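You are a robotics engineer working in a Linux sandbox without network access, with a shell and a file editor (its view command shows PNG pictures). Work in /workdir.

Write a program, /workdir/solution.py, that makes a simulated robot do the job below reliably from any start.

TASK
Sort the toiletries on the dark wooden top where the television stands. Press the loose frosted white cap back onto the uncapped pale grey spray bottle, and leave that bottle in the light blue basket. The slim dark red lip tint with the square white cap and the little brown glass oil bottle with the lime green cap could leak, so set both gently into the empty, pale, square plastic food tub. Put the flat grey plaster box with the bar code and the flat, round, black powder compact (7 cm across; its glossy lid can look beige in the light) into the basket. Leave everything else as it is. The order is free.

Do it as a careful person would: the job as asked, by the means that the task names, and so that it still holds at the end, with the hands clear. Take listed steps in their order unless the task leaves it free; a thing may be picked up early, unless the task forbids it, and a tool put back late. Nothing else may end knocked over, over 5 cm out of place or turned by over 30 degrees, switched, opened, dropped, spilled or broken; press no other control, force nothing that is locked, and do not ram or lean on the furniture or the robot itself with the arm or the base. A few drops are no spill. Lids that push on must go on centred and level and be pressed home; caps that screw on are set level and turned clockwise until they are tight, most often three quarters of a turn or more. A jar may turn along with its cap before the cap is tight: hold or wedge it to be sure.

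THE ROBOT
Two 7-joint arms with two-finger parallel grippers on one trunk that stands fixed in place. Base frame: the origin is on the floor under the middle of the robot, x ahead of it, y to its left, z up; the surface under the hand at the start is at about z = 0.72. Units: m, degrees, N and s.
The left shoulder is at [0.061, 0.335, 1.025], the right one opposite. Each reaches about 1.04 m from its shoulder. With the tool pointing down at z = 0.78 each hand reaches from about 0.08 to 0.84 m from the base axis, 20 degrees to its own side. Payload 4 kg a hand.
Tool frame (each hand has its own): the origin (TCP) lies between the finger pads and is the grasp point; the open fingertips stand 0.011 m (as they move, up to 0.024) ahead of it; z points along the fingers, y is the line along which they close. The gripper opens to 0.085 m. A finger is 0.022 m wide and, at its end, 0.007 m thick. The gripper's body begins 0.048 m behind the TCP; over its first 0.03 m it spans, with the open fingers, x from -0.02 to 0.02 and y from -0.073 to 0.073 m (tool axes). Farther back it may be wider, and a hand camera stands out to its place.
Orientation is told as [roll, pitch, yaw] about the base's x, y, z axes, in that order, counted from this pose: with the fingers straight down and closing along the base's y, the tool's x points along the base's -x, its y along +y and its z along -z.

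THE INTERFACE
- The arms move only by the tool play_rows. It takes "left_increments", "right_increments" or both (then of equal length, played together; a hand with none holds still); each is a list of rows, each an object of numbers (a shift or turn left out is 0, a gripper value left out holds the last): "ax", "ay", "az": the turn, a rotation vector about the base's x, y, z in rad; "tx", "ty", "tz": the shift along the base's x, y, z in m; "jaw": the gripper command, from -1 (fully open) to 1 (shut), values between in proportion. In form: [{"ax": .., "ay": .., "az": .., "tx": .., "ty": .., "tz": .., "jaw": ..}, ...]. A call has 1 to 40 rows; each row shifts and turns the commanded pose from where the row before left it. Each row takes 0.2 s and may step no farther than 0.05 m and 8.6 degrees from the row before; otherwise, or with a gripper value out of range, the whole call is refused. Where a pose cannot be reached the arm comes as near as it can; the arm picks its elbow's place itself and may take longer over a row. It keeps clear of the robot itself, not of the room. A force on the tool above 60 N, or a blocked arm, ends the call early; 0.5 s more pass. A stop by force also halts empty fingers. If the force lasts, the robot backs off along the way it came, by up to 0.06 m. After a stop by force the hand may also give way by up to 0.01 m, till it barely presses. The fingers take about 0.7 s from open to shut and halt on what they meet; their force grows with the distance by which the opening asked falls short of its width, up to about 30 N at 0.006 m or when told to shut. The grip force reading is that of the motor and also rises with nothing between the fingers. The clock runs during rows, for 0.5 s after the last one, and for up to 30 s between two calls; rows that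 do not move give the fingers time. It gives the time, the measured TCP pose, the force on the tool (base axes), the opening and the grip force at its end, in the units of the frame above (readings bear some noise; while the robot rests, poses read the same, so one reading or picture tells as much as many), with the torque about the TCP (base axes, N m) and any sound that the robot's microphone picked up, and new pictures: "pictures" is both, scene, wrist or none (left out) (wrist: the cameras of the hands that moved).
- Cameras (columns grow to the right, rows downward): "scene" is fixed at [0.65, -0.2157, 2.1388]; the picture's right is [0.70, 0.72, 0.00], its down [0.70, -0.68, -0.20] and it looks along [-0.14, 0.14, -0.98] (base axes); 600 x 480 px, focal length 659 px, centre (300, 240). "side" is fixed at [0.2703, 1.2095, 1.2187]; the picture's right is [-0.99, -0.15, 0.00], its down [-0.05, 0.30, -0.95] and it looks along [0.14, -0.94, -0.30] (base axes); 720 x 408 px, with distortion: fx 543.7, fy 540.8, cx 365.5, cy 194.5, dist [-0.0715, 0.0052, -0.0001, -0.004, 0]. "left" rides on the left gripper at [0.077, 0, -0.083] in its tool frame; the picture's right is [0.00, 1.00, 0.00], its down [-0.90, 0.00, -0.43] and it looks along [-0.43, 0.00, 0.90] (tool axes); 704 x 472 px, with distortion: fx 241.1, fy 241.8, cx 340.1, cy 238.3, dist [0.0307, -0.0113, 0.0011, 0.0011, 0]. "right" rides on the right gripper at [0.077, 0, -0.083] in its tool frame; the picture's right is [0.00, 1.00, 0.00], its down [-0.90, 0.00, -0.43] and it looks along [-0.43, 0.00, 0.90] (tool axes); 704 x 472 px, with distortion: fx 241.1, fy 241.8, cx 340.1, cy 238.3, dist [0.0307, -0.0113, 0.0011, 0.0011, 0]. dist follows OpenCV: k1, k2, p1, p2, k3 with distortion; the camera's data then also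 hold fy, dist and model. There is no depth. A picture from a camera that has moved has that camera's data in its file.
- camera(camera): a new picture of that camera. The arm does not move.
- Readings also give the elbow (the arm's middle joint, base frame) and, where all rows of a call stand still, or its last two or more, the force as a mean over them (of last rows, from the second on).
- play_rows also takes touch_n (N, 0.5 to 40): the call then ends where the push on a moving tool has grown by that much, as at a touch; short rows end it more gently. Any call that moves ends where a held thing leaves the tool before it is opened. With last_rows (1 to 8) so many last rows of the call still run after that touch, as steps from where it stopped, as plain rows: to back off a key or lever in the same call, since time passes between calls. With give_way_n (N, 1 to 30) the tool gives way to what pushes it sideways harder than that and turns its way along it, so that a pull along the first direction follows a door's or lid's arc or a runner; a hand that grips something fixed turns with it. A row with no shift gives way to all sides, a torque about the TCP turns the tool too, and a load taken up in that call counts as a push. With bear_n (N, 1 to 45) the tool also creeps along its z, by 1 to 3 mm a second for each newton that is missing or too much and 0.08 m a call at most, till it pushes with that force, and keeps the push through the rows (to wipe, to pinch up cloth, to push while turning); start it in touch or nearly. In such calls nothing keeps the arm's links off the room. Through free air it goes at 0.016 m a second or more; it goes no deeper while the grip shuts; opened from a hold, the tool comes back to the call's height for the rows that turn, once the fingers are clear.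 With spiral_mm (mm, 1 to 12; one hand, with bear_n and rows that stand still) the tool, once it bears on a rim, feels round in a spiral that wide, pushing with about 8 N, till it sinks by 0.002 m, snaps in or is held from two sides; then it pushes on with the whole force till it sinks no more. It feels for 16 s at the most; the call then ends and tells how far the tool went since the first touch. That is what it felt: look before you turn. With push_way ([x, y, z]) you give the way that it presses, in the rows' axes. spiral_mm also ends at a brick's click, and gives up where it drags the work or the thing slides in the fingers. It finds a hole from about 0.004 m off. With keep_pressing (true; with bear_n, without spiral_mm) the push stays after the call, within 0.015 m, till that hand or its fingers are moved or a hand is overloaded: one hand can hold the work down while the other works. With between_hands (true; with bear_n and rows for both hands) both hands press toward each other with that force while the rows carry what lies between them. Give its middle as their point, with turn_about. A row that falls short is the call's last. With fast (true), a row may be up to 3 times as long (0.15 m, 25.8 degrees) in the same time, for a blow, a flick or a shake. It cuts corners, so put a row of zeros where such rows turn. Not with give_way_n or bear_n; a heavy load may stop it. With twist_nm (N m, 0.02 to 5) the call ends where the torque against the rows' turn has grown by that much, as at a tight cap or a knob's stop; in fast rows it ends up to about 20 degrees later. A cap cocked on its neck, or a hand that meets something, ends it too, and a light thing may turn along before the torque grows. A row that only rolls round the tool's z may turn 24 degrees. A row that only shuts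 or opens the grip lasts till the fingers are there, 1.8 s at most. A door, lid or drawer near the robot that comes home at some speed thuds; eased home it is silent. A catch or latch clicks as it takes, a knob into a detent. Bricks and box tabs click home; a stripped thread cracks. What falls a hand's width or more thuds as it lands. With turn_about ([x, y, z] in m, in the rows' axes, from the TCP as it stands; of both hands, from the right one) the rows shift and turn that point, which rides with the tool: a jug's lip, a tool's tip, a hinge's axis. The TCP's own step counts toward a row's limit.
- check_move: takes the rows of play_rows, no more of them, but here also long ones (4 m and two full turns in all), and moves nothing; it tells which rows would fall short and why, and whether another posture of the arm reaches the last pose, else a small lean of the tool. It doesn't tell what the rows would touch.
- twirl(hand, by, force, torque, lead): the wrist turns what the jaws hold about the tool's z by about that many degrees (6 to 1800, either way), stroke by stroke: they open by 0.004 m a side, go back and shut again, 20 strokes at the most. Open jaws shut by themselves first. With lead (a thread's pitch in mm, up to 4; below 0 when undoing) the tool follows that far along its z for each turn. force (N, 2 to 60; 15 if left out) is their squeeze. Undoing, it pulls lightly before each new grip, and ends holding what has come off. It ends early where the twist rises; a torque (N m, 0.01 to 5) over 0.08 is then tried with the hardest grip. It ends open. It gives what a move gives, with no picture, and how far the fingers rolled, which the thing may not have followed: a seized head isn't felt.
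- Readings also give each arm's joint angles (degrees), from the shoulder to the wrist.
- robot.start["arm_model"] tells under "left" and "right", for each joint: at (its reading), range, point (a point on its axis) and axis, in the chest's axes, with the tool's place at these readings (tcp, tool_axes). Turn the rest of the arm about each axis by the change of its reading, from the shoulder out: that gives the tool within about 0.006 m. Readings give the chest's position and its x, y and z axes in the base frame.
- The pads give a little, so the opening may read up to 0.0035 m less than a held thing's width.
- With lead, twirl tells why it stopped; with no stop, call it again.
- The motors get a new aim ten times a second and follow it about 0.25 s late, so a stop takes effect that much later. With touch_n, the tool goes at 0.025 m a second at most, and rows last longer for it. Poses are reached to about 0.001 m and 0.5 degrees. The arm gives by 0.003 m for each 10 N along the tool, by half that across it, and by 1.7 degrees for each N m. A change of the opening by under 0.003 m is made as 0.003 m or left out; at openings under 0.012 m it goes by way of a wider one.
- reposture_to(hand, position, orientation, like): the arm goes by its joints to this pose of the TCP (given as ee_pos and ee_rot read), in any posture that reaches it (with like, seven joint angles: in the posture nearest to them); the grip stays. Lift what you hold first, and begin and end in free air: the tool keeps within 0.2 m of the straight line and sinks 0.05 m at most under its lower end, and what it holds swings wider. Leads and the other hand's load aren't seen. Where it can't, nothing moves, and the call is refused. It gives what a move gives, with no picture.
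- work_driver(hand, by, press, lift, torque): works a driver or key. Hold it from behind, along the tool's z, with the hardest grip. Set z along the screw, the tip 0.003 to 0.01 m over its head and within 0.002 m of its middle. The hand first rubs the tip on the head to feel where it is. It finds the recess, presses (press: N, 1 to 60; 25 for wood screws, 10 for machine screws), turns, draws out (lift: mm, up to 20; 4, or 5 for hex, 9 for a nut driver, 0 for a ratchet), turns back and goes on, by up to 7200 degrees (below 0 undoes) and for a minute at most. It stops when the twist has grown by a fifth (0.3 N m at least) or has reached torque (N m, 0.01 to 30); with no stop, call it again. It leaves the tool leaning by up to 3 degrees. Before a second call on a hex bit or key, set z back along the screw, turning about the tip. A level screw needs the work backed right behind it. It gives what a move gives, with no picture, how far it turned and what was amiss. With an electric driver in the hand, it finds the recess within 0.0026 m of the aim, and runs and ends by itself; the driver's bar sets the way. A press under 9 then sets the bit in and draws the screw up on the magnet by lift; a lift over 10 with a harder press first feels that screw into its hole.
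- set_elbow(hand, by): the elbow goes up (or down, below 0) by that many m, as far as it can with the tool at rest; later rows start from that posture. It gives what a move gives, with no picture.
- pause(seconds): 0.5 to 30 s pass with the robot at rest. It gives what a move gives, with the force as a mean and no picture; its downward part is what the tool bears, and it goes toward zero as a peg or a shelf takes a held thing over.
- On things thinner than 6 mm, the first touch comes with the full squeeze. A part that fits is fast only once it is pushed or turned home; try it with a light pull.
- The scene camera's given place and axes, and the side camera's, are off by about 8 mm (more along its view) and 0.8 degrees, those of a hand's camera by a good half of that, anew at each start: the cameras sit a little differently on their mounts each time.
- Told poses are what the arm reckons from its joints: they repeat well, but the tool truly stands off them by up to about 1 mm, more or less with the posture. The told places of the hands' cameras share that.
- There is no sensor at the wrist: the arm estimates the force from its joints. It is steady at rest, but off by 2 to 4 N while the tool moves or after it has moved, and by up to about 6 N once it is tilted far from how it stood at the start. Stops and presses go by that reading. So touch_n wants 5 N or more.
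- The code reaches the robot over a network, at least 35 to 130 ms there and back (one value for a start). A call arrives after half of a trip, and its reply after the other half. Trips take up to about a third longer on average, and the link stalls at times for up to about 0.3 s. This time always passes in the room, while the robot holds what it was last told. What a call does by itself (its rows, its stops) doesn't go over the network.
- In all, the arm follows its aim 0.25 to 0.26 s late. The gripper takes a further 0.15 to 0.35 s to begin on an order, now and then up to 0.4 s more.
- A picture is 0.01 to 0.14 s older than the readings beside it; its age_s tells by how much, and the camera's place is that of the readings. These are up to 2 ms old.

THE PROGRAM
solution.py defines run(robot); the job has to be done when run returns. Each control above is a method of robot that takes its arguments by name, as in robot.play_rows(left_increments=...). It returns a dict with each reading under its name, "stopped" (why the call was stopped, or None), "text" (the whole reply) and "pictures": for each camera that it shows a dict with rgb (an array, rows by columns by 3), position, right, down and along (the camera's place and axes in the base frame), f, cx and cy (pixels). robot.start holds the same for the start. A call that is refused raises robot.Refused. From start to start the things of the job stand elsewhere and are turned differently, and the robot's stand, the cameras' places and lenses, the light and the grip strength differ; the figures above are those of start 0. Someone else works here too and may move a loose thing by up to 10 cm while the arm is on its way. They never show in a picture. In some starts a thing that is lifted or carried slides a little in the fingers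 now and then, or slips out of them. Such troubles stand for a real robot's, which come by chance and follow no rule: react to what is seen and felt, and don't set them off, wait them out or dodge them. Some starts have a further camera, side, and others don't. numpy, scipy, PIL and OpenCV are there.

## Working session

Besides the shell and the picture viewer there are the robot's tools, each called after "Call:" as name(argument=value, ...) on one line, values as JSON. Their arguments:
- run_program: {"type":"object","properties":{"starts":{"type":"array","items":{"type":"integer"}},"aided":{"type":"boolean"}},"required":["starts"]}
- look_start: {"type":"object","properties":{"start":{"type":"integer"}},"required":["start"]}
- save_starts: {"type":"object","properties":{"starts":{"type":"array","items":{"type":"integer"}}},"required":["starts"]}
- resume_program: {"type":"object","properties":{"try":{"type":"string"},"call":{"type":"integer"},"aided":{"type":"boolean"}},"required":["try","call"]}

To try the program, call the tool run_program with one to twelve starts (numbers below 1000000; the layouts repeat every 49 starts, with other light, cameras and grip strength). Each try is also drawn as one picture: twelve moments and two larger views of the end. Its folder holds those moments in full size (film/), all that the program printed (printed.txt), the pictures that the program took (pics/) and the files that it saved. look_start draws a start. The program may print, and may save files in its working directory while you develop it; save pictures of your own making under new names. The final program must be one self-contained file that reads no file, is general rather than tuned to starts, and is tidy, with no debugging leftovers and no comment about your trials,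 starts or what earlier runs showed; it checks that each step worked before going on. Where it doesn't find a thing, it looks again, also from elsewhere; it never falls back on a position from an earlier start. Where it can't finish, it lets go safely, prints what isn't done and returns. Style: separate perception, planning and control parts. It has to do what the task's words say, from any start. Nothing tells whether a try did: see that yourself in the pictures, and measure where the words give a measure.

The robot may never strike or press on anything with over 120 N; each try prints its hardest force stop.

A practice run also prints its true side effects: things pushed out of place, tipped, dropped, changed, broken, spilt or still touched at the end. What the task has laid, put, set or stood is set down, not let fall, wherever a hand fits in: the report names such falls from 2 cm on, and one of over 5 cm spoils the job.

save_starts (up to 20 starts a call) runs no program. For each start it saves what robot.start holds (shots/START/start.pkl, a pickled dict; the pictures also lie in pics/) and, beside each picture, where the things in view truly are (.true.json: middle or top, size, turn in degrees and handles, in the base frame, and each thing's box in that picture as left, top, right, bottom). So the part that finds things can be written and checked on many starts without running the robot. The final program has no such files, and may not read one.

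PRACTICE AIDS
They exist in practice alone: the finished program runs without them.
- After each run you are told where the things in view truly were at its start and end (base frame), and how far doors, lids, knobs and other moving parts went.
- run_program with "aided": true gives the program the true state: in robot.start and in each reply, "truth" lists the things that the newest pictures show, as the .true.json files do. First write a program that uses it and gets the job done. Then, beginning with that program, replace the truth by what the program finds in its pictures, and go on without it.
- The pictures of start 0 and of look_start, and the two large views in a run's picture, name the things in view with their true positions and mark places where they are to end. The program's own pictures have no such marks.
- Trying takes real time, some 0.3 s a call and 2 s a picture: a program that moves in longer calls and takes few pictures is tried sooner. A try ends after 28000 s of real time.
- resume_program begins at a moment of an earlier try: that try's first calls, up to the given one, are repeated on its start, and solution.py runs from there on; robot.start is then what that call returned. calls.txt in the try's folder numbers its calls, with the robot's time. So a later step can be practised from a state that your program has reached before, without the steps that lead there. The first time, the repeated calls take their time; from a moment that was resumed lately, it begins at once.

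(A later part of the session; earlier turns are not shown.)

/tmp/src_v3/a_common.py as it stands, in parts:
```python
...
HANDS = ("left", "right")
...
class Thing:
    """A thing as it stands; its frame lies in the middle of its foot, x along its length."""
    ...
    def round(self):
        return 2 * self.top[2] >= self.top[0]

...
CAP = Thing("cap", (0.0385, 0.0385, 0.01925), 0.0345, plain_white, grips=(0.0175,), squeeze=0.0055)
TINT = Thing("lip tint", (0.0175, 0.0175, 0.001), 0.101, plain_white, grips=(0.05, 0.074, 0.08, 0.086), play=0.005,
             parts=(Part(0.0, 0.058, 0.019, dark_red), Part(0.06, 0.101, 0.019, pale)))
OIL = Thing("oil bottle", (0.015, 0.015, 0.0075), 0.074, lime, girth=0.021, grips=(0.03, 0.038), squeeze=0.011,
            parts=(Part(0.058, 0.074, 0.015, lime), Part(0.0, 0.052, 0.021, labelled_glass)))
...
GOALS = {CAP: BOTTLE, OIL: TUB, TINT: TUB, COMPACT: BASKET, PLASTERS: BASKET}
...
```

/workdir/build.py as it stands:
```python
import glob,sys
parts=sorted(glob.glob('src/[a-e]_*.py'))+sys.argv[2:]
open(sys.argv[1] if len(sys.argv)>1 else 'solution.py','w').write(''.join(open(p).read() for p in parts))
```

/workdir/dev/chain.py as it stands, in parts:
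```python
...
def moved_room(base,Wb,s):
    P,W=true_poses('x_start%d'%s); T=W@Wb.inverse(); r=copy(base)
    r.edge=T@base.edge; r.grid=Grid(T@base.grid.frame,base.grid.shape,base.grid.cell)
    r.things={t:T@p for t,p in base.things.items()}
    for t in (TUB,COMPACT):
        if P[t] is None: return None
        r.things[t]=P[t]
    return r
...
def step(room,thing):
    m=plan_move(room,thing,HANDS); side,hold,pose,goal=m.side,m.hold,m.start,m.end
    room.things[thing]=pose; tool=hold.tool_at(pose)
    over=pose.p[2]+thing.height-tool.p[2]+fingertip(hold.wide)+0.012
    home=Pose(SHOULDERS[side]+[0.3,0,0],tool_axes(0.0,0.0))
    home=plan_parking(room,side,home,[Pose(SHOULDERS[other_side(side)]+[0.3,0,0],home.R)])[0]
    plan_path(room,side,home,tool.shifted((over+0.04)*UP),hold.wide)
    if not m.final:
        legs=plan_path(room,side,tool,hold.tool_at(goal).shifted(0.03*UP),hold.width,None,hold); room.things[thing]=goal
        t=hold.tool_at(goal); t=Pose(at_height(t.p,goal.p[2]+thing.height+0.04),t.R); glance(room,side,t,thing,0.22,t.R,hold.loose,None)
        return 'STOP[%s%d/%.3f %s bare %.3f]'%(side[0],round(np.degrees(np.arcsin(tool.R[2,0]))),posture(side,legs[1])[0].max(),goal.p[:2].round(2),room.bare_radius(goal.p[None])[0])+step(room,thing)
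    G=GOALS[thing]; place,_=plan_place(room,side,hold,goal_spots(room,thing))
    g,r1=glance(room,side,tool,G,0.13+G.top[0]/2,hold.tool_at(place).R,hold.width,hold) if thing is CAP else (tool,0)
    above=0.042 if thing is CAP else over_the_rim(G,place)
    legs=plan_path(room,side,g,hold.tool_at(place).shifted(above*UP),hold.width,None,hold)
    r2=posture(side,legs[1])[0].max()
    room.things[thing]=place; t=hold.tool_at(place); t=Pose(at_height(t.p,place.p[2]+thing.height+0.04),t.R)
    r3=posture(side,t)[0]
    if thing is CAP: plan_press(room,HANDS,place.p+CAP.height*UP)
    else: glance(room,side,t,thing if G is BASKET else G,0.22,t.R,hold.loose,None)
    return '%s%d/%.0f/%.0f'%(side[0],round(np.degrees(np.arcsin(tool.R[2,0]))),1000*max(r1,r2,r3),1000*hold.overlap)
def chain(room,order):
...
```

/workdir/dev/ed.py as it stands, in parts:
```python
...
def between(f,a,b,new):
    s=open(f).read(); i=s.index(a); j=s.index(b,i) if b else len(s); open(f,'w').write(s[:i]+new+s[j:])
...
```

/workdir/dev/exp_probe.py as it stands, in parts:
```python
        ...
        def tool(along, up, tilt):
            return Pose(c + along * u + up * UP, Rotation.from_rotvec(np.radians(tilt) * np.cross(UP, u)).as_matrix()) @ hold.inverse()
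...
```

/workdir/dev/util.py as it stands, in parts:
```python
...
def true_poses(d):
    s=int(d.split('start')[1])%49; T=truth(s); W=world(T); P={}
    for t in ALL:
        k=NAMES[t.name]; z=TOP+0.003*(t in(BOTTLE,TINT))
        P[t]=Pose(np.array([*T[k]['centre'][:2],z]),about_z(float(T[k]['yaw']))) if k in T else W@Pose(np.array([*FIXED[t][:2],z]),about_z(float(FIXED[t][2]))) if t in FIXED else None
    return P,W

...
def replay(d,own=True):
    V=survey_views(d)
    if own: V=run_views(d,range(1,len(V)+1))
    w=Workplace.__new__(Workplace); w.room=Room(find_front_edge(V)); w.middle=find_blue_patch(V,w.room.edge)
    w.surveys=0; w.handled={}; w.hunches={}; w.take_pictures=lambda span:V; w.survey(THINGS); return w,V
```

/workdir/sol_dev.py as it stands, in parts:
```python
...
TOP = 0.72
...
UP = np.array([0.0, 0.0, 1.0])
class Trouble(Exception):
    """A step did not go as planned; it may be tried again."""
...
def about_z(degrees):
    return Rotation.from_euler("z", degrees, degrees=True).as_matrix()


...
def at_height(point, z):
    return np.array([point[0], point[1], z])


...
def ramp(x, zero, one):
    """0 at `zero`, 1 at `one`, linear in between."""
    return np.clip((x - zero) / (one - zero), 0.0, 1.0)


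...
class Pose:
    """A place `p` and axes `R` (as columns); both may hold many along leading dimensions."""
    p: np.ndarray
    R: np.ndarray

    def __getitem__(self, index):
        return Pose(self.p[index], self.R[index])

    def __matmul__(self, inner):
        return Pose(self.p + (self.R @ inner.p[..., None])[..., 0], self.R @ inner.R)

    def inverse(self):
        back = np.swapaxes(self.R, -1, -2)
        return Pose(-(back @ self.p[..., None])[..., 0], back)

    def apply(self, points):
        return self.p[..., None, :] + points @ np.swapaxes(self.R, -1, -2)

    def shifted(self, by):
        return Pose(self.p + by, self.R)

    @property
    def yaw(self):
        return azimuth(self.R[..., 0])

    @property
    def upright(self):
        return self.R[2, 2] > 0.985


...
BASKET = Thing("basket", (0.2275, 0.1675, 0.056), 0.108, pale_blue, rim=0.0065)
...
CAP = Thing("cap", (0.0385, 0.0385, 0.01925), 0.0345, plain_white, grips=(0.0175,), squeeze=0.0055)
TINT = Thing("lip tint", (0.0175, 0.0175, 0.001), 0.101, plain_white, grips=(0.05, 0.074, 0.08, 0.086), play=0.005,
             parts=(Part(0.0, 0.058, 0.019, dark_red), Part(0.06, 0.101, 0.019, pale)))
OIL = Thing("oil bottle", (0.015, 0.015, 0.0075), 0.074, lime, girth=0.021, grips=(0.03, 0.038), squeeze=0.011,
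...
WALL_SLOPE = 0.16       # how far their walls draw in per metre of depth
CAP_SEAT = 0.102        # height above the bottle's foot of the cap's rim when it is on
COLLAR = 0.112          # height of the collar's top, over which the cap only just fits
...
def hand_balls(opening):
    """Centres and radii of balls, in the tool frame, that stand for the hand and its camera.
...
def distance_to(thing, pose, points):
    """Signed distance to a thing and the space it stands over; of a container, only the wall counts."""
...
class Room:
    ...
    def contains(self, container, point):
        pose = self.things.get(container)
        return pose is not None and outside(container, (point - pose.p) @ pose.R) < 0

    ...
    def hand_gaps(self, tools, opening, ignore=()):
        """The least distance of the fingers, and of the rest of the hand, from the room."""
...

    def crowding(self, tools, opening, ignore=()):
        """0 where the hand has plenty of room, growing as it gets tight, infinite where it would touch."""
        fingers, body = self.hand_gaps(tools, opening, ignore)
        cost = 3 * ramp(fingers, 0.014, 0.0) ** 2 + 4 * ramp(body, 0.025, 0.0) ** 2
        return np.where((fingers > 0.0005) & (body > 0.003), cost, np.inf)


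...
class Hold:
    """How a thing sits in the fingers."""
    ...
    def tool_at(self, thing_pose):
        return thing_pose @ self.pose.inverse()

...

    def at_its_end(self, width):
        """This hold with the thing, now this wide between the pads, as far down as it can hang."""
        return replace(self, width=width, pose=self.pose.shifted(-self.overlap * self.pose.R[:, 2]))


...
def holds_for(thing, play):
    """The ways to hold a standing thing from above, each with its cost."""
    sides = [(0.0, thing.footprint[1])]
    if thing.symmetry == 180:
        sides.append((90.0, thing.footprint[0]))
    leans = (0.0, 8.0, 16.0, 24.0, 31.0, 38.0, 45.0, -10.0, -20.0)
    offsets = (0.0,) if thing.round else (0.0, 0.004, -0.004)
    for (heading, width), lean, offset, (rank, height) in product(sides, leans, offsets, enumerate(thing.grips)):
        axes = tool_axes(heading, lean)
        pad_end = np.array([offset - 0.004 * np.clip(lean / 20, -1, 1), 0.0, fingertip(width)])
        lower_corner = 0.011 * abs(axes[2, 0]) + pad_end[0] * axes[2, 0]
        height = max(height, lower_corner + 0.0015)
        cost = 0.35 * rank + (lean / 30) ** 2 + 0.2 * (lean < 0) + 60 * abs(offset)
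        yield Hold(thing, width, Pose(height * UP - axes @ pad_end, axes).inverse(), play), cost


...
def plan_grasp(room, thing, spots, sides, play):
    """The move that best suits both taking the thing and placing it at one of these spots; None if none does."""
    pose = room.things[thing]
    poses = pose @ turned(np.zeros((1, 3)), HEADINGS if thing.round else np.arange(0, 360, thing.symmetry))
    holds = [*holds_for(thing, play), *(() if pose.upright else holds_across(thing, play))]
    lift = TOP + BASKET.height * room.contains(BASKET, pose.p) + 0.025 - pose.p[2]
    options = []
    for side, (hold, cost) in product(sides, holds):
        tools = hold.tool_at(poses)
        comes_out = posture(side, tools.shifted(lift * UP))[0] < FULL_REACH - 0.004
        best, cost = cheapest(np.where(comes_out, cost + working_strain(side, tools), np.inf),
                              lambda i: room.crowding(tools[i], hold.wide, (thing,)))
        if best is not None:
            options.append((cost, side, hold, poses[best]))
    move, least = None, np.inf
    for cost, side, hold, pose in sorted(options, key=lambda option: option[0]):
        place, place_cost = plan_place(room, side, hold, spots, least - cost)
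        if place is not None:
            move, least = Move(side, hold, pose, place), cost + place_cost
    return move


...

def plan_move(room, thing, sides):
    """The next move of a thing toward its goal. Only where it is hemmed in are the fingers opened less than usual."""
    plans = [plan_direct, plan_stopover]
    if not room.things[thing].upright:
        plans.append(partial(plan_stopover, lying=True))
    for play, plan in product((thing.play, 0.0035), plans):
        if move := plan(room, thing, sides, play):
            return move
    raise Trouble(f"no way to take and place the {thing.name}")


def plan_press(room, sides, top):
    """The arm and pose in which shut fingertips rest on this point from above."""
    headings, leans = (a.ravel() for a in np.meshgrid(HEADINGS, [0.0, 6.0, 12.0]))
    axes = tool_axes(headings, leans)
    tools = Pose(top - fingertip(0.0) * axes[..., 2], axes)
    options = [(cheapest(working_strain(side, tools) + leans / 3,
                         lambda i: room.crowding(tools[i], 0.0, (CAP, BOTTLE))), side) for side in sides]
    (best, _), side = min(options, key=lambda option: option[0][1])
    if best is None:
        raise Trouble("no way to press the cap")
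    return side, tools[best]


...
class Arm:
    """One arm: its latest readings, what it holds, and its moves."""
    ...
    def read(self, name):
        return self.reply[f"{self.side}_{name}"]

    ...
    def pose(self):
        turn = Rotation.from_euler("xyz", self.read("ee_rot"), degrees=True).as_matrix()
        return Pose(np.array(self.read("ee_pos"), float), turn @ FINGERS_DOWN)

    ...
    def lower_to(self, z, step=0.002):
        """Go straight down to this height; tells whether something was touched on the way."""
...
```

```bash
cd /workdir; cat > /tmp/e1.py <<'E'
from dev.ed import *
sub(C,'''    """The ways to hold a standing thing from above, each with its cost."""''','''    """The ways to hold a standing thing from above, each with its cost; it may slide out of a shallow one."""''')
sub(C,'''        cost = 0.35 * rank + (lean / 30) ** 2 + 0.2 * (lean < 0) + 60 * abs(offset)
        yield Hold(thing, width, Pose(height * UP - axes @ pad_end, axes).inverse(), play), cost
''','''        hold = Hold(thing, width, Pose(height * UP - axes @ pad_end, axes).inverse(), play)
        shallowness = 0.35 * rank + 6 * ramp(hold.overlap, 0.025, 0.0)
        yield hold, shallowness + (lean / 30) ** 2 + 0.2 * (lean < 0) + 60 * abs(offset)
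''')
sub(A,'''plain_white, grips=(0.05, 0.074, 0.08, 0.086), play=0.005,
             parts=''','''plain_white, play=0.004,
             grips=(0.05, 0.074, 0.077, 0.08, 0.083, 0.086),
             parts=''')
E
python /tmp/e1.py 2>&1 || PYTHONPATH=. python /tmp/e1.py; python build.py sol_dev.py; (python -m dev.chain runs/032_start1011 CAP,OIL,TINT,COMPACT,PLASTERS $(seq 0 24) > /tmp/o1.txt &); python -m dev.chain runs/032_start1011 CAP,OIL,TINT,COMPACT,PLASTERS $(seq 25 48) > /tmp/o2.txt; sleep 20; cat /tmp/o1.txt /tmp/o2.txt | cut -c1-200
```

```text
0 r0/489/17 l16/507/35 l0/567/27 r8/549/14 r-10/538/15 3s
1 r0/489/17 l-10/545/36 l0/567/27 l8/594/14 r-10/538/15 3s
2 l0/666/17 l31/685/34 l31/704/18 l24/706/11 r-20/656/13 2s
3 l0/668/17 l31/716/34 l24/723/24 l16/670/12 l0/680/16 3s
4 l0/669/17 l31/656/34 l24/695/24 l8/641/14 r-20/608/13 2s
5 l0/666/17 l31/684/34 l8/686/27 l24/715/11 r-20/656/13 2s
6 l0/666/17 l31/683/34 l24/720/21 l8/675/14 r-20/656/13 2s
7 l0/669/17 l31/656/34 l16/709/27 l8/636/14 r-20/608/13 2s
8 l0/666/17 l31/684/42 l16/687/27 l24/706/11 r-20/656/13 2s
9 l0/621/17 l31/667/42 l8/659/27 l8/607/14 r-20/610/13 2s
10 l0/619/17 l31/683/34 l24/716/24 l16/686/12 r-20/658/13 2s
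11 l0/482/17 l16/680/43 l16/701/27 l8/538/14 l-10/503/15 3s
12 l0/483/17 l16/672/43 l16/708/27 l0/520/16 l0/432/16 3s
13 l0/619/17 l31/683/34 l24/704/24 l8/633/14 r-20/658/13 2s
14 l0/669/17 l31/662/34 l16/723/27 l31/707/10 r-20/628/13 2s
15 l0/668/17 l38/698/34 l31/707/18 l8/665/14 r-20/706/13 3s
16 l0/621/17 l31/657/34 l16/721/27 l8/602/14 r-20/610/13 2s
17 l0/666/17 l31/712/34 l38/712/19 l16/664/12 r-20/656/13 2s
18 l0/666/17 l31/689/34 l31/716/18 l8/681/14 r-20/656/13 2s
19 l0/669/17 l31/710/34 l38/708/19 l8/681/14 r-20/608/13 2s
20 r0/657/17 l38/707/34 STOP[r31/0.714 [0.77 0.18] bare 0.039]l31/699/25 l31/692/10 l8/651/15 4s
21 l0/669/17 l38/703/34 l38/726/19 l8/662/14 r-20/608/13 2s
22 l0/621/17 l-20/688/43 l8/695/27 l24/707/11 r-20/610/13 2s
23 l0/669/17 l31/700/34 l38/709/19 l0/679/16 r-20/628/13 2s
24 l0/619/17 l31/650/34 l16/716/27 l0/633/16 r-20/678/13 2s
25 l0/666/17 l31/711/34 l31/724/18 l16/668/12 r-20/656/13 2s
26 l0/619/17 l31/692/34 l24/699/24 l16/659/12 r-20/658/13 2s
27 l0/482/17 l-20/707/43 l16/699/27 l8/544/14 l-10/503/15 3s
28 r0/613/17 l38/701/34 STOP[l16/0.715 [0.8  0.17] bare 0.069]l31/727/25 l16/696/12 r-20/659/13 4s
29 l0/668/17 l31/714/34 l31/696/18 l8/699/14 r-20/706/13 3s
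30 l0/669/17 l31/689/34 l38/701/19 l8/655/14 r-20/608/13 2s
31 r0/657/17 l38/707/34 STOP[r31/0.699 [0.76 0.17] bare 0.036]l24/711/49 l24/662/11 l8/651/15 4s
32 l0/669/17 l38/720/34 l45/707/12 l16/646/12 r-20/608/13 2s
33 l0/666/17 l31/688/34 l31/716/18 l16/680/12 r-20/656/13 2s
34 r0/657/17 l38/707/34 STOP[r31/0.711 [0.79 0.15] bare 0.044]l38/711/25 l16/689/12 l8/651/15 4s
35 r0/671/17 l16/693/43 l0/714/27 l16/703/12 r0/679/16 3s
36 l0/668/17 l38/721/34 l38/718/19 l16/679/12 l0/680/16 3s
37 l0/668/17 l31/716/34 l24/710/24 l8/713/14 r-20/706/13 3s
38 r0/613/17 l38/712/34 STOP[l16/0.716 [0.81 0.15] bare 0.087]l31/724/25 l16/673/12 r-20/659/13 4s
39 l0/666/17 l31/713/34 l38/713/19 l16/675/12 r-20/656/13 2s
40 l0/668/17 l31/716/42 l16/701/27 l8/694/14 r-20/706/13 3s
41 l0/666/17 l38/715/34 l31/724/18 l8/678/14 r-20/656/13 2s
42 l0/669/17 l31/667/34 l24/696/24 l31/694/10 r-20/628/13 2s
43 l0/669/17 l31/715/34 l38/721/19 l8/632/14 r-20/608/13 2s
44 l0/666/17 l38/712/34 l38/721/19 l8/662/14 r-20/656/13 2s
45 r0/569/17 l31/696/34 l31/723/18 l16/659/12 r-20/610/13 3s
46 r0/579/17 l16/600/35 l0/636/27 r8/661/14 r-10/613/15 3s
47 r0/569/17 l38/703/34 l31/725/18 l16/640/12 r-20/610/13 3s
48 r0/613/17 l38/677/34 l24/720/24 l24/663/11 r-20/659/13 2s
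```

```bash
cd /workdir; grep -n "^from\|^import" src/a_common.py; sed -i "s/return 'STOP\[%s%d\/%.3f %s bare %.3f\]'%(side\[0\],round(np.degrees(np.arcsin(tool.R\[2,0\]))),/return 'STOP[%s%d o%.0f \/%.3f %s bare %.3f]'%(side[0],round(np.degrees(np.arcsin(tool.R[2,0]))),1000*hold.overlap,/" dev/chain.py; grep -n STOP dev/chain.py | cut -c1-200
cat > dev/tint_depth.py <<'E'
from dev.util import *
from dev.chain import moved_room, step
import sys
Thing.__hash__=lambda s:hash(s.name); G1=list(GOALS.items()); GOALS.clear(); GOALS.update(G1)
d=sys.argv[1]; w,V=replay(d); Wb=true_poses(d)[1]; del V
for play in map(float,sys.argv[2].split(',')):
    object.__setattr__(TINT,'play',play); out=[]
    for s in (0,2,3,4,6,9,15,17,20,21,25,28,31,32,34,36,38,44,45,48):
        room=moved_room(w.room,Wb,s)
        for t in (CAP,OIL): step(room,t)
        m=plan_move(room,TINT,HANDS); tool=m.hold.tool_at(m.start)
        out.append('%s%d/%.0f'%('' if m.final else 'S',round(np.degrees(np.arcsin(tool.R[2,0]))),1000*m.hold.overlap))
    print(d,play,*out,flush=True)
E
ls -d runs/04[45]*; (python -m dev.tint_depth runs/045_start2485 0.005,0.004,0.0035 > /tmp/o1.txt &); python -m dev.tint_depth runs/032_start1011 0.005,0.004,0.0035; sleep 25; cat /tmp/o1.txt
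```

```text
10:from contextlib import suppress
11:from copy import copy
12:from dataclasses import dataclass, replace
13:from functools import lru_cache, partial
14:from itertools import combinations, cycle, islice, product
15:from typing import Callable
17:import cv2
18:import numpy as np
19:from scipy import ndimage
20:from scipy.optimize import least_squares
21:from scipy.spatial import cKDTree
22:from scipy.spatial.transform import Rotation
28:        return 'STOP[%s%d o%.0f /%.3f %s bare %.3f]'%(side[0],round(np.degrees(np.arcsin(tool.R[2,0]))),1000*hold.overlap,posture(side,legs[1])[0].max(),goal.p[:2].round(2),room.bare_radius(goal.p[
runs/044_start10
runs/044_start15
runs/044_start16
runs/044_start20
runs/044_start3
runs/045_start2461
runs/045_start2470
runs/045_start2472
runs/045_start2478
runs/045_start2482
runs/045_start2485
runs/045_start2486
runs/045_start2496
runs/032_start1011 0.005 0/27 31/18 24/24 24/24 24/24 8/27 31/18 38/19 S31/21 38/19 31/18 S16/27 S31/18 45/15 S31/18 38/19 S16/27 38/19 31/18 24/24
runs/032_start1011 0.004 0/27 31/18 24/24 24/24 24/21 8/27 31/18 38/19 S31/18 38/19 31/18 S16/27 S31/18 45/12 S31/18 38/19 S16/27 38/19 31/18 24/24
runs/032_start1011 0.0035 0/27 31/18 24/24 24/24 24/21 8/27 31/18 38/19 S31/18 38/19 31/19 S16/27 S31/18 45/18 S31/18 38/19 31/19 38/19 31/19 24/24
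runs/045_start2485 0.005 0/21 31/16 31/16 16/18 24/15 16/18 31/16 31/16 S38/16 45/15 31/16 S16/18 S31/16 45/15 S38/16 38/16 S16/18 38/16 31/16 24/15
runs/045_start2485 0.004 0/24 31/19 31/19 16/18 31/19 8/18 31/19 31/19 S31/19 45/15 31/19 S16/18 S31/19 45/15 S31/19 38/16 S16/18 38/16 31/19 24/15
runs/045_start2485 0.0035 0/24 31/19 31/19 31/19 31/19 8/21 31/19 31/19 S31/19 45/15 31/19 S8/21 S31/19 45/15 S31/19 38/16 S16/18 38/16 31/19 24/18
```

```bash
cd /workdir; cat > solution.py <<'E'
import numpy as np
def run(robot):
    def show(r):
        c = robot.camera(camera='right')
        T = c.get('truth', [])
        print(r['right_ee_pos'], r['right_ft_force'], r.get('stopped'),
              [(x['name'][:8], x['centre'], x.get('yaw'), x.get('tilt')) for x in T if x['name'] in ('lip tint cap', 'plastic basket', 'baby shoe')])
    show(robot.start)
    for i in range(9):
        r = robot.play_rows(right_increments=[{'tz': -0.003}], touch_n=5); show(r)
        if r['stopped']: break
E
```

```text
(no output)
```

Call:
resume_program(try="046_start70041", call=202, aided=true)

```text
start 70041: the program ran to its end; ended at 213 s after 19 calls; force stops 0; side effects: none; picture: runs/050_start70041/film.png
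truly, at the start (base frame, m): face mist bottle middle [0.623, -0.056, 0.779], turned -15.0 degrees; food box middle [0.914, 0.25, 0.745], turned 17.0 degrees; hair oil bottle middle [0.905, 0.113, 0.755], turned -135.0 degrees; powder compact middle [0.805, 0.146, 0.725], turned -81.0 degrees; plastic basket middle [0.667, 0.016, 0.774], turned -148.0 degrees; plaster box middle [0.432, -0.165, 0.729], turned -85.0 degrees; face mist bottle button middle [0.623, -0.056, 0.848], slid to -0.0 (shut 0.0, open 0.005); television middle [0.715, -0.241, 0.925], turned -135.0 degrees; day cream tube middle [0.603, 0.029, 0.78], turned 116.0 degrees; body scrub tube middle [0.607, -0.012, 0.782], turned 144.0 degrees; pill box lid middle [0.477, -0.16, 0.732], turned to -0.0 degrees (shut 0.0, open 105.0); face wash tube middle [0.631, 0.048, 0.782], turned 95.0 degrees; pill box middle [0.478, -0.161, 0.724], turned -157.0 degrees; face mist bottle cap middle [0.587, -0.148, 0.738], turned -135.0 degrees; lip tint cap middle [0.71, 0.098, 0.803], turned -110.0 degrees; paper slip middle [0.523, -0.122, 0.72], its own corners [[0.533, -0.072, 0.72], [0.476, -0.138, 0.72], [0.513, -0.171, 0.72], [0.571, -0.105, 0.72]], 100% lying open
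truly, at the end (base frame, m): face mist bottle middle [0.624, -0.056, 0.779], turned -15.0 degrees; food box middle [0.914, 0.25, 0.745], turned 17.0 degrees; hair oil bottle middle [0.931, 0.242, 0.758], turned -112.0 degrees; powder compact middle [0.805, 0.146, 0.725], turned -81.0 degrees; plastic basket middle [0.667, 0.016, 0.774], turned -148.0 degrees; plaster box middle [0.432, -0.165, 0.729], turned -85.0 degrees; lip tint cap middle [0.71, 0.098, 0.803], turned -110.0 degrees; baby shoe middle [0.728, 0.033, 0.774]; soap box middle [0.722, 0.037, 0.74], turned -58.0 degrees; face wash tube middle [0.631, 0.048, 0.782], turned 95.0 degrees; baby shoe middle [0.68, -0.001, 0.774]; face mask box middle [0.673, -0.007, 0.74], turned -148.0 degrees; day cream tube middle [0.603, 0.029, 0.78], turned 116.0 degrees; powder compact lid middle [0.805, 0.146, 0.735], turned to -0.0 degrees (shut 0.0, open 110.0); body scrub tube middle [0.607, -0.012, 0.782], turned 144.0 degrees; cotton pad box middle [0.844, 0.006, 0.775], turned -135.0 degrees
truly, parts that move: face mist bottle button slides from 0 (shut) to 5 (open) mm: -0 at the start, -0 to -0 on the way, -0 at the end; pill box lid turns from 0 (shut) to 105 (open) degrees: -0 at the start, -0 to -0 on the way, -0 at the end; powder compact lid turns from 0 (shut) to 110 (open) degrees: -0 at the start, -0 to -0 on the way, -0 at the end
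[0.7065, 0.0861, 0.8306] [0.2, -0.5, 0.0] None [('plastic ', [0.667, 0.016, 0.774], -148.0, 0), ('lip tint', [0.71, 0.098, 0.803], -110.0, 0), ('baby sho', [0.728, 0.033, 0.774], None, None), ('baby sho', [0.68, -0.001, 0.774], None, None)]
[0.7065, 0.0868, 0.8279] [0.5, -1.6, 0.3] None [('plastic ', [0.667, 0.016, 0.774], -148.0, 0), ('lip tint', [0.71, 0.098, 0.803], -110.0, 0), ('baby sho', [0.728, 0.033, 0.774], None, None), ('baby sho', [0.68, -0.001, 0.774], None, None)]
[0.7064, 0.0865, 0.8245] [1.4, -1.4, 0.7] None [('plastic ', [0.667, 0.016, 0.774], -148.0, 0), ('lip tint', [0.71, 0.098, 0.803], -110.0, 0), ('baby sho', [0.728, 0.033, 0.774], None, None), ('baby sho', [0.68, -0.001, 0.774], None, None)]
[0.7063, 0.0865, 0.8215] [2.4, -0.6, 0.6] None [('plastic ', [0.667, 0.016, 0.774], -148.0, 0), ('lip tint', [0.71, 0.098, 0.803], -110.0, 0), ('baby sho', [0.728, 0.033, 0.774], None, None), ('baby sho', [0.68, -0.001, 0.774], None, None)]
[0.7057, 0.0863, 0.8176] [1.1, -0.9, -0.3] None [('plastic ', [0.667, 0.016, 0.774], -148.0, 0), ('lip tint', [0.71, 0.098, 0.803], -110.0, 0), ('baby sho', [0.728, 0.033, 0.774], None, None), ('baby sho', [0.68, -0.001, 0.774], None, None)]
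[0.7059, 0.0866, 0.8152] [-0.4, -0.9, 0.2] None [('plastic ', [0.667, 0.016, 0.774], -148.0, 0), ('lip tint', [0.71, 0.098, 0.803], -110.0, 0), ('baby sho', [0.728, 0.033, 0.774], None, None), ('baby sho', [0.68, -0.001, 0.774], None, None)]
[0.7061, 0.0863, 0.813] [0.1, -0.9, 0.4] None [('plastic ', [0.667, 0.016, 0.774], -148.0, 0), ('lip tint', [0.71, 0.098, 0.803], -110.0, 0), ('baby sho', [0.728, 0.033, 0.774], None, None), ('baby sho', [0.68, -0.001, 0.774], None, None)]
[0.7064, 0.0865, 0.8098] [0.3, -0.6, 0.9] None [('plastic ', [0.667, 0.016, 0.774], -148.0, 0), ('lip tint', [0.71, 0.098, 0.803], -110.0, 0), ('baby sho', [0.728, 0.033, 0.774], None, None), ('baby sho', [0.68, -0.001, 0.774], None, None)]
[0.7062, 0.0866, 0.8067] [1.0, -1.2, -0.3] None [('plastic ', [0.667, 0.016, 0.774], -148.0, 0), ('lip tint', [0.71, 0.098, 0.803], -110.0, 0), ('baby sho', [0.728, 0.033, 0.774], None, None), ('baby sho', [0.68, -0.001, 0.774], None, None)]
[0.7064, 0.0864, 0.8035] [1.6, 0.9, -0.2] None [('plastic ', [0.667, 0.016, 0.774], -148.0, 0), ('lip tint', [0.71, 0.098, 0.803], -110.0, 0), ('baby sho', [0.728, 0.033, 0.774], None, None), ('baby sho', [0.68, -0.001, 0.774], None, None)]
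```

```bash
cd /workdir; python - <<'E'
src=open('sol_dev.py').read()
open('solution.py','w').write(src+'''

def run(robot):
    arm=Arm(robot,'right')
    def show():
        c = robot.camera(camera='right')
        b=[x for x in c.get('truth',[]) if x['name']=='plastic basket'][0]
        if not B: B.append(Pose(at_height(np.array(b['centre']),TOP),about_z(b['yaw'])))
        cs,r=hand_balls(round(arm.opening,3)); pts=arm.pose.apply(cs); g=distance_to(BASKET,B[0],pts)-r
        print(arm.pose.p.round(4), arm.read('ft_force'), 'model gap %.1f'%(1000*g.min()), cs[g.argmin()].round(3), 'depth %.0f'%(1000*(0.828-pts[g.argmin(),2])), b['centre'], b['yaw'],
              [x['centre'] for x in c['truth'] if x['name']=='lip tint cap'])
    B=[]
    arm.lower_to(arm.pose.p[2]-0.018); show()
    h=arm.pose.R[:,0]*[1,1,0]; h/=np.linalg.norm(h)
    for i in range(9):
        s=arm.play([{'tx':float(h[0])*0.0015,'ty':float(h[1])*0.0015}],touch_n=5); show()
        if s: break
''')
E
```

```text
(no output)
```

Call:
resume_program(try="046_start70041", call=202, aided=true)

```text
start 70041: the program ran to its end; ended at 216 s after 21 calls; force stops 0; side effects: basket is still touched; picture: runs/051_start70041/film.png
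truly, at the start (base frame, m): face mist bottle middle [0.623, -0.056, 0.779], turned -15.0 degrees; food box middle [0.914, 0.25, 0.745], turned 17.0 degrees; hair oil bottle middle [0.905, 0.113, 0.755], turned -135.0 degrees; powder compact middle [0.805, 0.146, 0.725], turned -81.0 degrees; plastic basket middle [0.667, 0.016, 0.774], turned -148.0 degrees; plaster box middle [0.432, -0.165, 0.729], turned -85.0 degrees; face mist bottle button middle [0.623, -0.056, 0.848], slid to -0.0 (shut 0.0, open 0.005); television middle [0.715, -0.241, 0.925], turned -135.0 degrees; day cream tube middle [0.603, 0.029, 0.78], turned 116.0 degrees; body scrub tube middle [0.607, -0.012, 0.782], turned 144.0 degrees; pill box lid middle [0.477, -0.16, 0.732], turned to -0.0 degrees (shut 0.0, open 105.0); face wash tube middle [0.631, 0.048, 0.782], turned 95.0 degrees; pill box middle [0.478, -0.161, 0.724], turned -157.0 degrees; face mist bottle cap middle [0.587, -0.148, 0.738], turned -135.0 degrees; lip tint cap middle [0.71, 0.098, 0.803], turned -110.0 degrees; paper slip middle [0.523, -0.122, 0.72], its own corners [[0.533, -0.072, 0.72], [0.476, -0.138, 0.72], [0.513, -0.171, 0.72], [0.571, -0.105, 0.72]], 100% lying open
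truly, at the end (base frame, m): face mist bottle middle [0.629, -0.048, 0.779], turned -14.0 degrees; food box middle [0.914, 0.25, 0.745], turned 17.0 degrees; hair oil bottle middle [0.931, 0.242, 0.758], turned -112.0 degrees; powder compact middle [0.805, 0.146, 0.725], turned -81.0 degrees; plastic basket middle [0.671, 0.025, 0.774], turned -147.0 degrees; plaster box middle [0.432, -0.165, 0.729], turned -85.0 degrees; lip tint cap middle [0.713, 0.107, 0.803], turned -109.0 degrees; baby shoe middle [0.732, 0.043, 0.774]; soap box middle [0.726, 0.047, 0.74], turned -57.0 degrees; face wash tube middle [0.634, 0.056, 0.782], turned 96.0 degrees; baby shoe middle [0.685, 0.008, 0.774]; day cream tube middle [0.607, 0.037, 0.78], turned 117.0 degrees; face mask box middle [0.678, 0.001, 0.74], turned -147.0 degrees; powder compact lid middle [0.805, 0.146, 0.735], turned to -0.0 degrees (shut 0.0, open 110.0); body scrub tube middle [0.611, -0.005, 0.782], turned 145.0 degrees; cotton pad box middle [0.844, 0.006, 0.775], turned -135.0 degrees
truly, parts that move: face mist bottle button slides from 0 (shut) to 5 (open) mm: -0 at the start, -0 to -0 on the way, -0 at the end; pill box lid turns from 0 (shut) to 105 (open) degrees: -0 at the start, -0 to -0 on the way, -0 at the end; powder compact lid turns from 0 (shut) to 110 (open) degrees: -0 at the start, -0 to -0 on the way, -0 at the end
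[0.7062 0.0869 0.8125] [1.7, 0.8, -0.1] model gap -1.0 [ 0.011 -0.021  0.023] depth 27 [0.667, 0.016, 0.774] -148.0 [[0.71, 0.098, 0.803]]
[0.7069 0.088  0.8129] [1.3, 0.0, -0.9] model gap -1.9 [ 0.011 -0.021  0.023] depth 27 [0.667, 0.016, 0.774] -148.0 [[0.71, 0.098, 0.803]]
[0.7074 0.0888 0.8129] [-0.4, -0.1, -1.4] model gap -2.6 [ 0.011 -0.021  0.023] depth 27 [0.667, 0.016, 0.774] -148.0 [[0.71, 0.098, 0.803]]
[0.7078 0.0903 0.8128] [-1.4, -2.1, -1.4] model gap -4.1 [ 0.011 -0.021  0.023] depth 27 [0.668, 0.017, 0.774] -148.0 [[0.71, 0.099, 0.803]]
[0.7085 0.0924 0.8134] [-0.5, -1.4, -0.6] model gap -5.3 [0.011 0.021 0.023] depth 26 [0.668, 0.019, 0.774] -148.0 [[0.71, 0.101, 0.803]]
[0.7088 0.0926 0.8132] [-1.4, -2.3, 0.4] model gap -5.1 [0.011 0.021 0.023] depth 27 [0.668, 0.019, 0.774] -148.0 [[0.711, 0.101, 0.803]]
[0.7092 0.094  0.8133] [-0.6, -1.4, 0.1] model gap -5.0 [ 0.011 -0.014  0.023] depth 26 [0.669, 0.021, 0.774] -147.0 [[0.711, 0.102, 0.803]]
[0.7095 0.0959 0.8136] [-0.3, -2.5, -2.0] model gap -4.4 [0.011 0.014 0.023] depth 26 [0.67, 0.023, 0.774] -147.0 [[0.712, 0.105, 0.803]]
[0.7099 0.0966 0.8131] [-0.2, -2.5, -0.9] model gap -4.2 [ 0.011 -0.022  0.014] depth 19 [0.67, 0.023, 0.774] -147.0 [[0.712, 0.105, 0.803]]
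[0.7109 0.0988 0.8132] [0.1, -2.0, -0.5] model gap -5.4 [ 0.    -0.021  0.023] depth 33 [0.671, 0.025, 0.774] -147.0 [[0.713, 0.107, 0.803]]
```

```bash
cd /workdir; cp /tmp/solution_v3_final.py solution.py; cat > /tmp/e1.py <<'E'
from dev.ed import *
sub(A,'''plain_white, play=0.004,
             grips=(0.05, 0.074, 0.077, 0.08, 0.083, 0.086),
             parts=''','''plain_white,
             grips=(0.05, 0.074, 0.077, 0.08, 0.083, 0.086), play=0.005,
             parts=''')
sub(A,'''CAP_SEAT = 0.102 ''','''LEEWAY = 0.003          # how closely fingers may brush the basket's wall and filling, which give way
CAP_SEAT = 0.102 ''')
sub(C,'''    def crowding(self, tools, opening, ignore=()):
        """0 where the hand has plenty of room, growing as it gets tight, infinite where it would touch."""
        fingers, body = self.hand_gaps(tools, opening, ignore)
        cost = 3 * ramp(fingers, 0.014, 0.0) ** 2 + 4 * ramp(body, 0.025, 0.0) ** 2
        return np.where((fingers > 0.0005) & (body > 0.003), cost, np.inf)
''','''    def crowding(self, tools, opening, ignore=(), leeway=0.0):
        """0 where the hand has plenty of room, growing as it gets tight, infinite where it would touch."""
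        fingers, body = self.hand_gaps(tools, opening, ignore)
        cost = 3 * ramp(fingers + leeway, 0.014, 0.0) ** 2 + 4 * ramp(body, 0.025, 0.0) ** 2
        return np.where((fingers + leeway > 0.0005) & (body > 0.003), cost, np.inf)
''')
sub(C,'''    lift = TOP + BASKET.height * room.contains(BASKET, pose.p) + 0.025 - pose.p[2]
''','''    in_basket = room.contains(BASKET, pose.p)
    lift = TOP + BASKET.height * in_basket + 0.025 - pose.p[2]
''')
sub(C,'''lambda i: room.crowding(tools[i], hold.wide, (thing,)))''','''lambda i: room.crowding(tools[i], hold.wide, (thing,), LEEWAY * in_basket))''')
E
PYTHONPATH=. python /tmp/e1.py; python build.py sol_dev.py; (python -m dev.tint_depth runs/045_start2485 0.005,0.004 > /tmp/o1.txt;python -m dev.tint_depth runs/045_start2470 0.005 >> /tmp/o1.txt ) & python -m dev.tint_depth runs/032_start1011 0.005,0.004;python -m dev.tint_depth runs/044_start20 0.005; wait; cat /tmp/o1.txt
```

```text
runs/032_start1011 0.005 0/27 31/25 24/24 24/24 24/25 8/27 31/25 38/25 S31/25 38/22 31/25 31/25 S31/25 45/15 S31/25 38/22 31/25 38/25 31/25 24/24
runs/032_start1011 0.004 0/27 31/25 31/25 24/25 24/25 8/27 31/25 38/22 S31/25 38/22 31/25 31/25 S31/25 45/18 S31/25 38/22 31/25 38/25 31/25 24/24
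runs/045_start2485 0.005 0/27 31/25 24/25 24/25 24/25 8/27 31/25 31/25 S31/25 38/25 31/25 31/25 S31/25 45/15 S31/25 38/25 38/10 38/22 31/25 24/25
runs/045_start2485 0.004 0/27 31/25 24/25 24/25 24/25 8/27 31/25 31/25 S31/25 38/25 31/25 31/25 S31/25 45/15 S31/25 38/25 38/10 38/22 31/25 24/25
runs/045_start2470 0.005 0/27 31/25 24/27 16/27 24/27 0/27 31/25 31/25 S31/25 38/25 31/25 31/25 S31/25 45/18 S31/25 38/25 38/10 38/25 31/25 24/27Traceback (most recent call last):
  File "<frozen runpy>", line 203, in _run_module_as_main
  File "<frozen runpy>", line 88, in _run_code
  File "/workdir/dev/tint_depth.py", line 11, in <module>
    m=plan_move(room,TINT,HANDS); tool=m.hold.tool_at(m.start)
  File "/workdir/sol_dev.py", line 1543, in plan_move
    raise Trouble(f"no way to take and place the {thing.name}")
sol_dev.Trouble: no way to take and place the lip tint
```

```bash
cd /workdir; cat > /tmp/e1.py <<'E'
from dev.ed import *
between(C,'def plan_move(','def plan_press(','''def plan_move(room, thing, sides):
    """The next move of a thing toward its goal, with a firm hold if there is any.

    Only where it is hemmed in are the fingers opened less than usual.
    """
    plans, makeshifts = [plan_direct, plan_stopover], []
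    if not room.things[thing].upright:
        plans.append(partial(plan_stopover, lying=True))
    for play, plan in product((thing.play, 0.0035), plans):
        if move := plan(room, thing, sides, play):
            if move.hold.firm:
                return move
            makeshifts.append(move)
    if not makeshifts:
        raise Trouble(f"no way to take and place the {thing.name}")
    return makeshifts[0]


''')
sub(C,'''    def at_its_end(self, width):''','''    @property
    def firm(self):
        return self.overlap > min(0.02, 0.4 * self.thing.height)

    def at_its_end(self, width):''')
E
PYTHONPATH=. python /tmp/e1.py; python build.py sol_dev.py; head -30 runs/044_start20/log.txt | cut -c1-160; cat > dev/tmp.py <<'E'
from dev.util import *
from dev.chain import moved_room, step
d='runs/044_start20'; w,V=replay(d); Wb=true_poses(d)[1]; P=true_poses(d)[0]
for t,p in w.room.things.items(): print(t.name,(p.p-P[t].p).round(4),p.upright)
for s in (0,2,3,4,6,9,15,17,20,21,25,28,31,32,34,36,38,44,45,48):
    room=moved_room(w.room,Wb,s)
    try: print(s,[step(room,t) for t in (CAP,OIL,TINT)])
    except Trouble as t: print(s,t)
E
python -m dev.tmp
```

```text
 42.6 locate basket err [0.4, -0.4, 0.0] tilt 0 0.93
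 42.6 locate tub err [0.1, 0.2, 0.0] tilt 0 1.00
 42.6 locate spray bottle err [0.5, -0.6, 0.0] tilt None 0.72
 42.6 locate cap err [0.8, -0.7, -0.7] tilt 0 0.99
 42.6 locate lip tint err [0.1, -0.9, 0.0] tilt 0 0.95
 42.6 locate oil bottle err [0.4, -0.4, 0.0] tilt 0 0.99
 42.6 locate plaster box err [0.7, -0.7, 0.0] tilt 0 0.96
 42.6 locate powder compact err [0.6, -1.3, 0.5] tilt 0 0.71
109.3 confirm#34 basket True 0.92 1.00 err [-0.1, -0.5, 0.0] tilt 0
109.3 locate basket err [-0.1, -0.5, 0.0] tilt 0 None
109.3 confirm#34 tub True 0.97 1.00 err [-0.0, 0.1, 0.0] tilt 0
109.3 locate tub err [-0.0, 0.1, 0.0] tilt 0 None
109.3 confirm#34 spray bottle True 0.73 1.00 err [0.4, -0.3, -0.0] tilt None
109.3 locate spray bottle err [0.4, -0.3, -0.0] tilt None None
109.3 confirm#34 cap True 1.00 1.00 err [0.9, -0.4, -0.7] tilt 0
109.3 locate cap err [0.9, -0.4, -0.7] tilt 0 None
109.3 confirm#34 lip tint True 0.98 1.00 err [-0.2, -0.7, 0.0] tilt 0
109.3 locate lip tint err [-0.2, -0.7, 0.0] tilt 0 None
109.3 confirm#34 oil bottle True 0.93 1.00 err [0.2, -0.6, 0.0] tilt 0
109.3 locate oil bottle err [0.2, -0.6, 0.0] tilt 0 None
109.3 confirm#34 plaster box True 0.95 1.00 err [0.8, -0.4, 0.0] tilt 0
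109.3 locate plaster box err [0.8, -0.4, 0.0] tilt 0 None
109.3 confirm#34 powder compact True 0.75 1.00 err [0.6, -0.9, 0.5] tilt 0
109.3 locate powder compact err [0.6, -0.9, 0.5] tilt 0 None
109.3 MOVE oil bottle left True L38 tilts [0, 0] overlap 0.0335 play 0.008 0s
124.7 confirm#35 oil bottle True 1.00 1.00 err [-0.1, 0.1, 0.0] tilt 0
128.3   lower 0.8287 False l [0.897, 0.1214, 0.8279] h-44 l38 q[-24, 47, 51] F[1.1, -1.9, 0.5] o0.0367/0
128.3 confirm#36 oil bottle True 1.00 1.00 err [0.2, 0.1, 0.0] tilt 0
131.6   lower 0.7793 False l [0.8973, 0.121, 0.7795] h-44 l38 q[-24, 43, 54] F[0.6, -0.5, -0.5] o0.0367/0
131.6 confirm#37 oil bottle True 1.00 1.00 err [0.1, -0.2, 0.0] tilt 0
basket [ 0.0003 -0.0003  0.    ] True
tub [-0.0001  0.0002  0.    ] True
spray bottle [ 0.0006 -0.0005  0.    ] True
cap [ 0.0009 -0.0005  0.    ] True
lip tint [ 0.0001 -0.0007  0.    ] True
oil bottle [ 0.0005 -0.0002  0.    ] True
plaster box [ 0.0009 -0.0004  0.    ] True
powder compact [ 0.0006 -0.001   0.    ] True
0 ['r-10/504/17', 'l-10/511/36', 'l8/552/21']
2 ['l8/634/17', 'l38/682/34', 'STOP[l16 o20 /0.673 [0.76 0.14] bare 0.090]l24/719/25']
3 ['l8/638/17', 'l38/692/34', 'STOP[l16 o20 /0.694 [0.79 0.21] bare 0.077]l24/698/49']
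4 ['r8/524/17', 'l38/657/34', 'l16/710/20']
6 ['l8/634/17', 'l38/681/34', 'l16/718/20']
9 no way to take and place the lip tint
15 ['l8/639/17', 'l38/698/34', 'STOP[l16 o20 /0.697 [0.8  0.21] bare 0.064]l31/706/25']
17 ['l8/634/17', 'l38/704/34', 'STOP[l8 o21 /0.685 [0.77 0.24] bare 0.035]l31/719/25']
20 ['r8/628/17', 'l45/687/33', 'STOP[r38 o22 /0.717 [0.81 0.19] bare 0.055]l31/699/25']
21 ['r8/524/17', 'l38/703/34', 'STOP[l8 o21 /0.658 [0.72 0.15] bare 0.073]l38/725/25']
25 ['l8/634/17', 'l38/705/34', 'STOP[l16 o20 /0.679 [0.77 0.13] bare 0.073]l31/710/25']
28 ['r8/585/17', 'l38/701/34', 'STOP[l16 o20 /0.710 [0.81 0.17] bare 0.051]l31/727/25']
31 ['r8/628/17', 'l38/705/34', 'STOP[r38 o22 /0.688 [0.76 0.17] bare 0.039]l31/704/25']
32 ['r8/524/17', 'l38/712/34', 'STOP[l8 o21 /0.661 [0.73 0.18] bare 0.051]l45/717/48']
34 ['r8/628/17', 'l45/688/33', 'STOP[r38 o22 /0.702 [0.81 0.16] bare 0.081]l31/723/25']
36 ['l8/638/17', 'l45/719/33', 'STOP[l8 o21 /0.690 [0.72 0.2 ] bare 0.042]l38/706/22']
38 ['r8/585/17', 'l38/698/34', 'STOP[l16 o20 /0.712 [0.81 0.15] bare 0.061]STOP[l24 o49 /0.659 [0.83 0.19] bare 0.022]l38/715/22']
44 ['l8/634/17', 'l38/708/34', 'STOP[l16 o20 /0.673 [0.8  0.22] bare 0.022]l31/720/27']
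45 ['r8/542/17', 'l38/682/34', 'STOP[l16 o20 /0.689 [0.78 0.14] bare 0.040]l31/715/25']
48 ['r8/585/17', 'l38/697/34', 'STOP[l16 o20 /0.708 [0.78 0.16] bare 0.057]l24/693/25']
```

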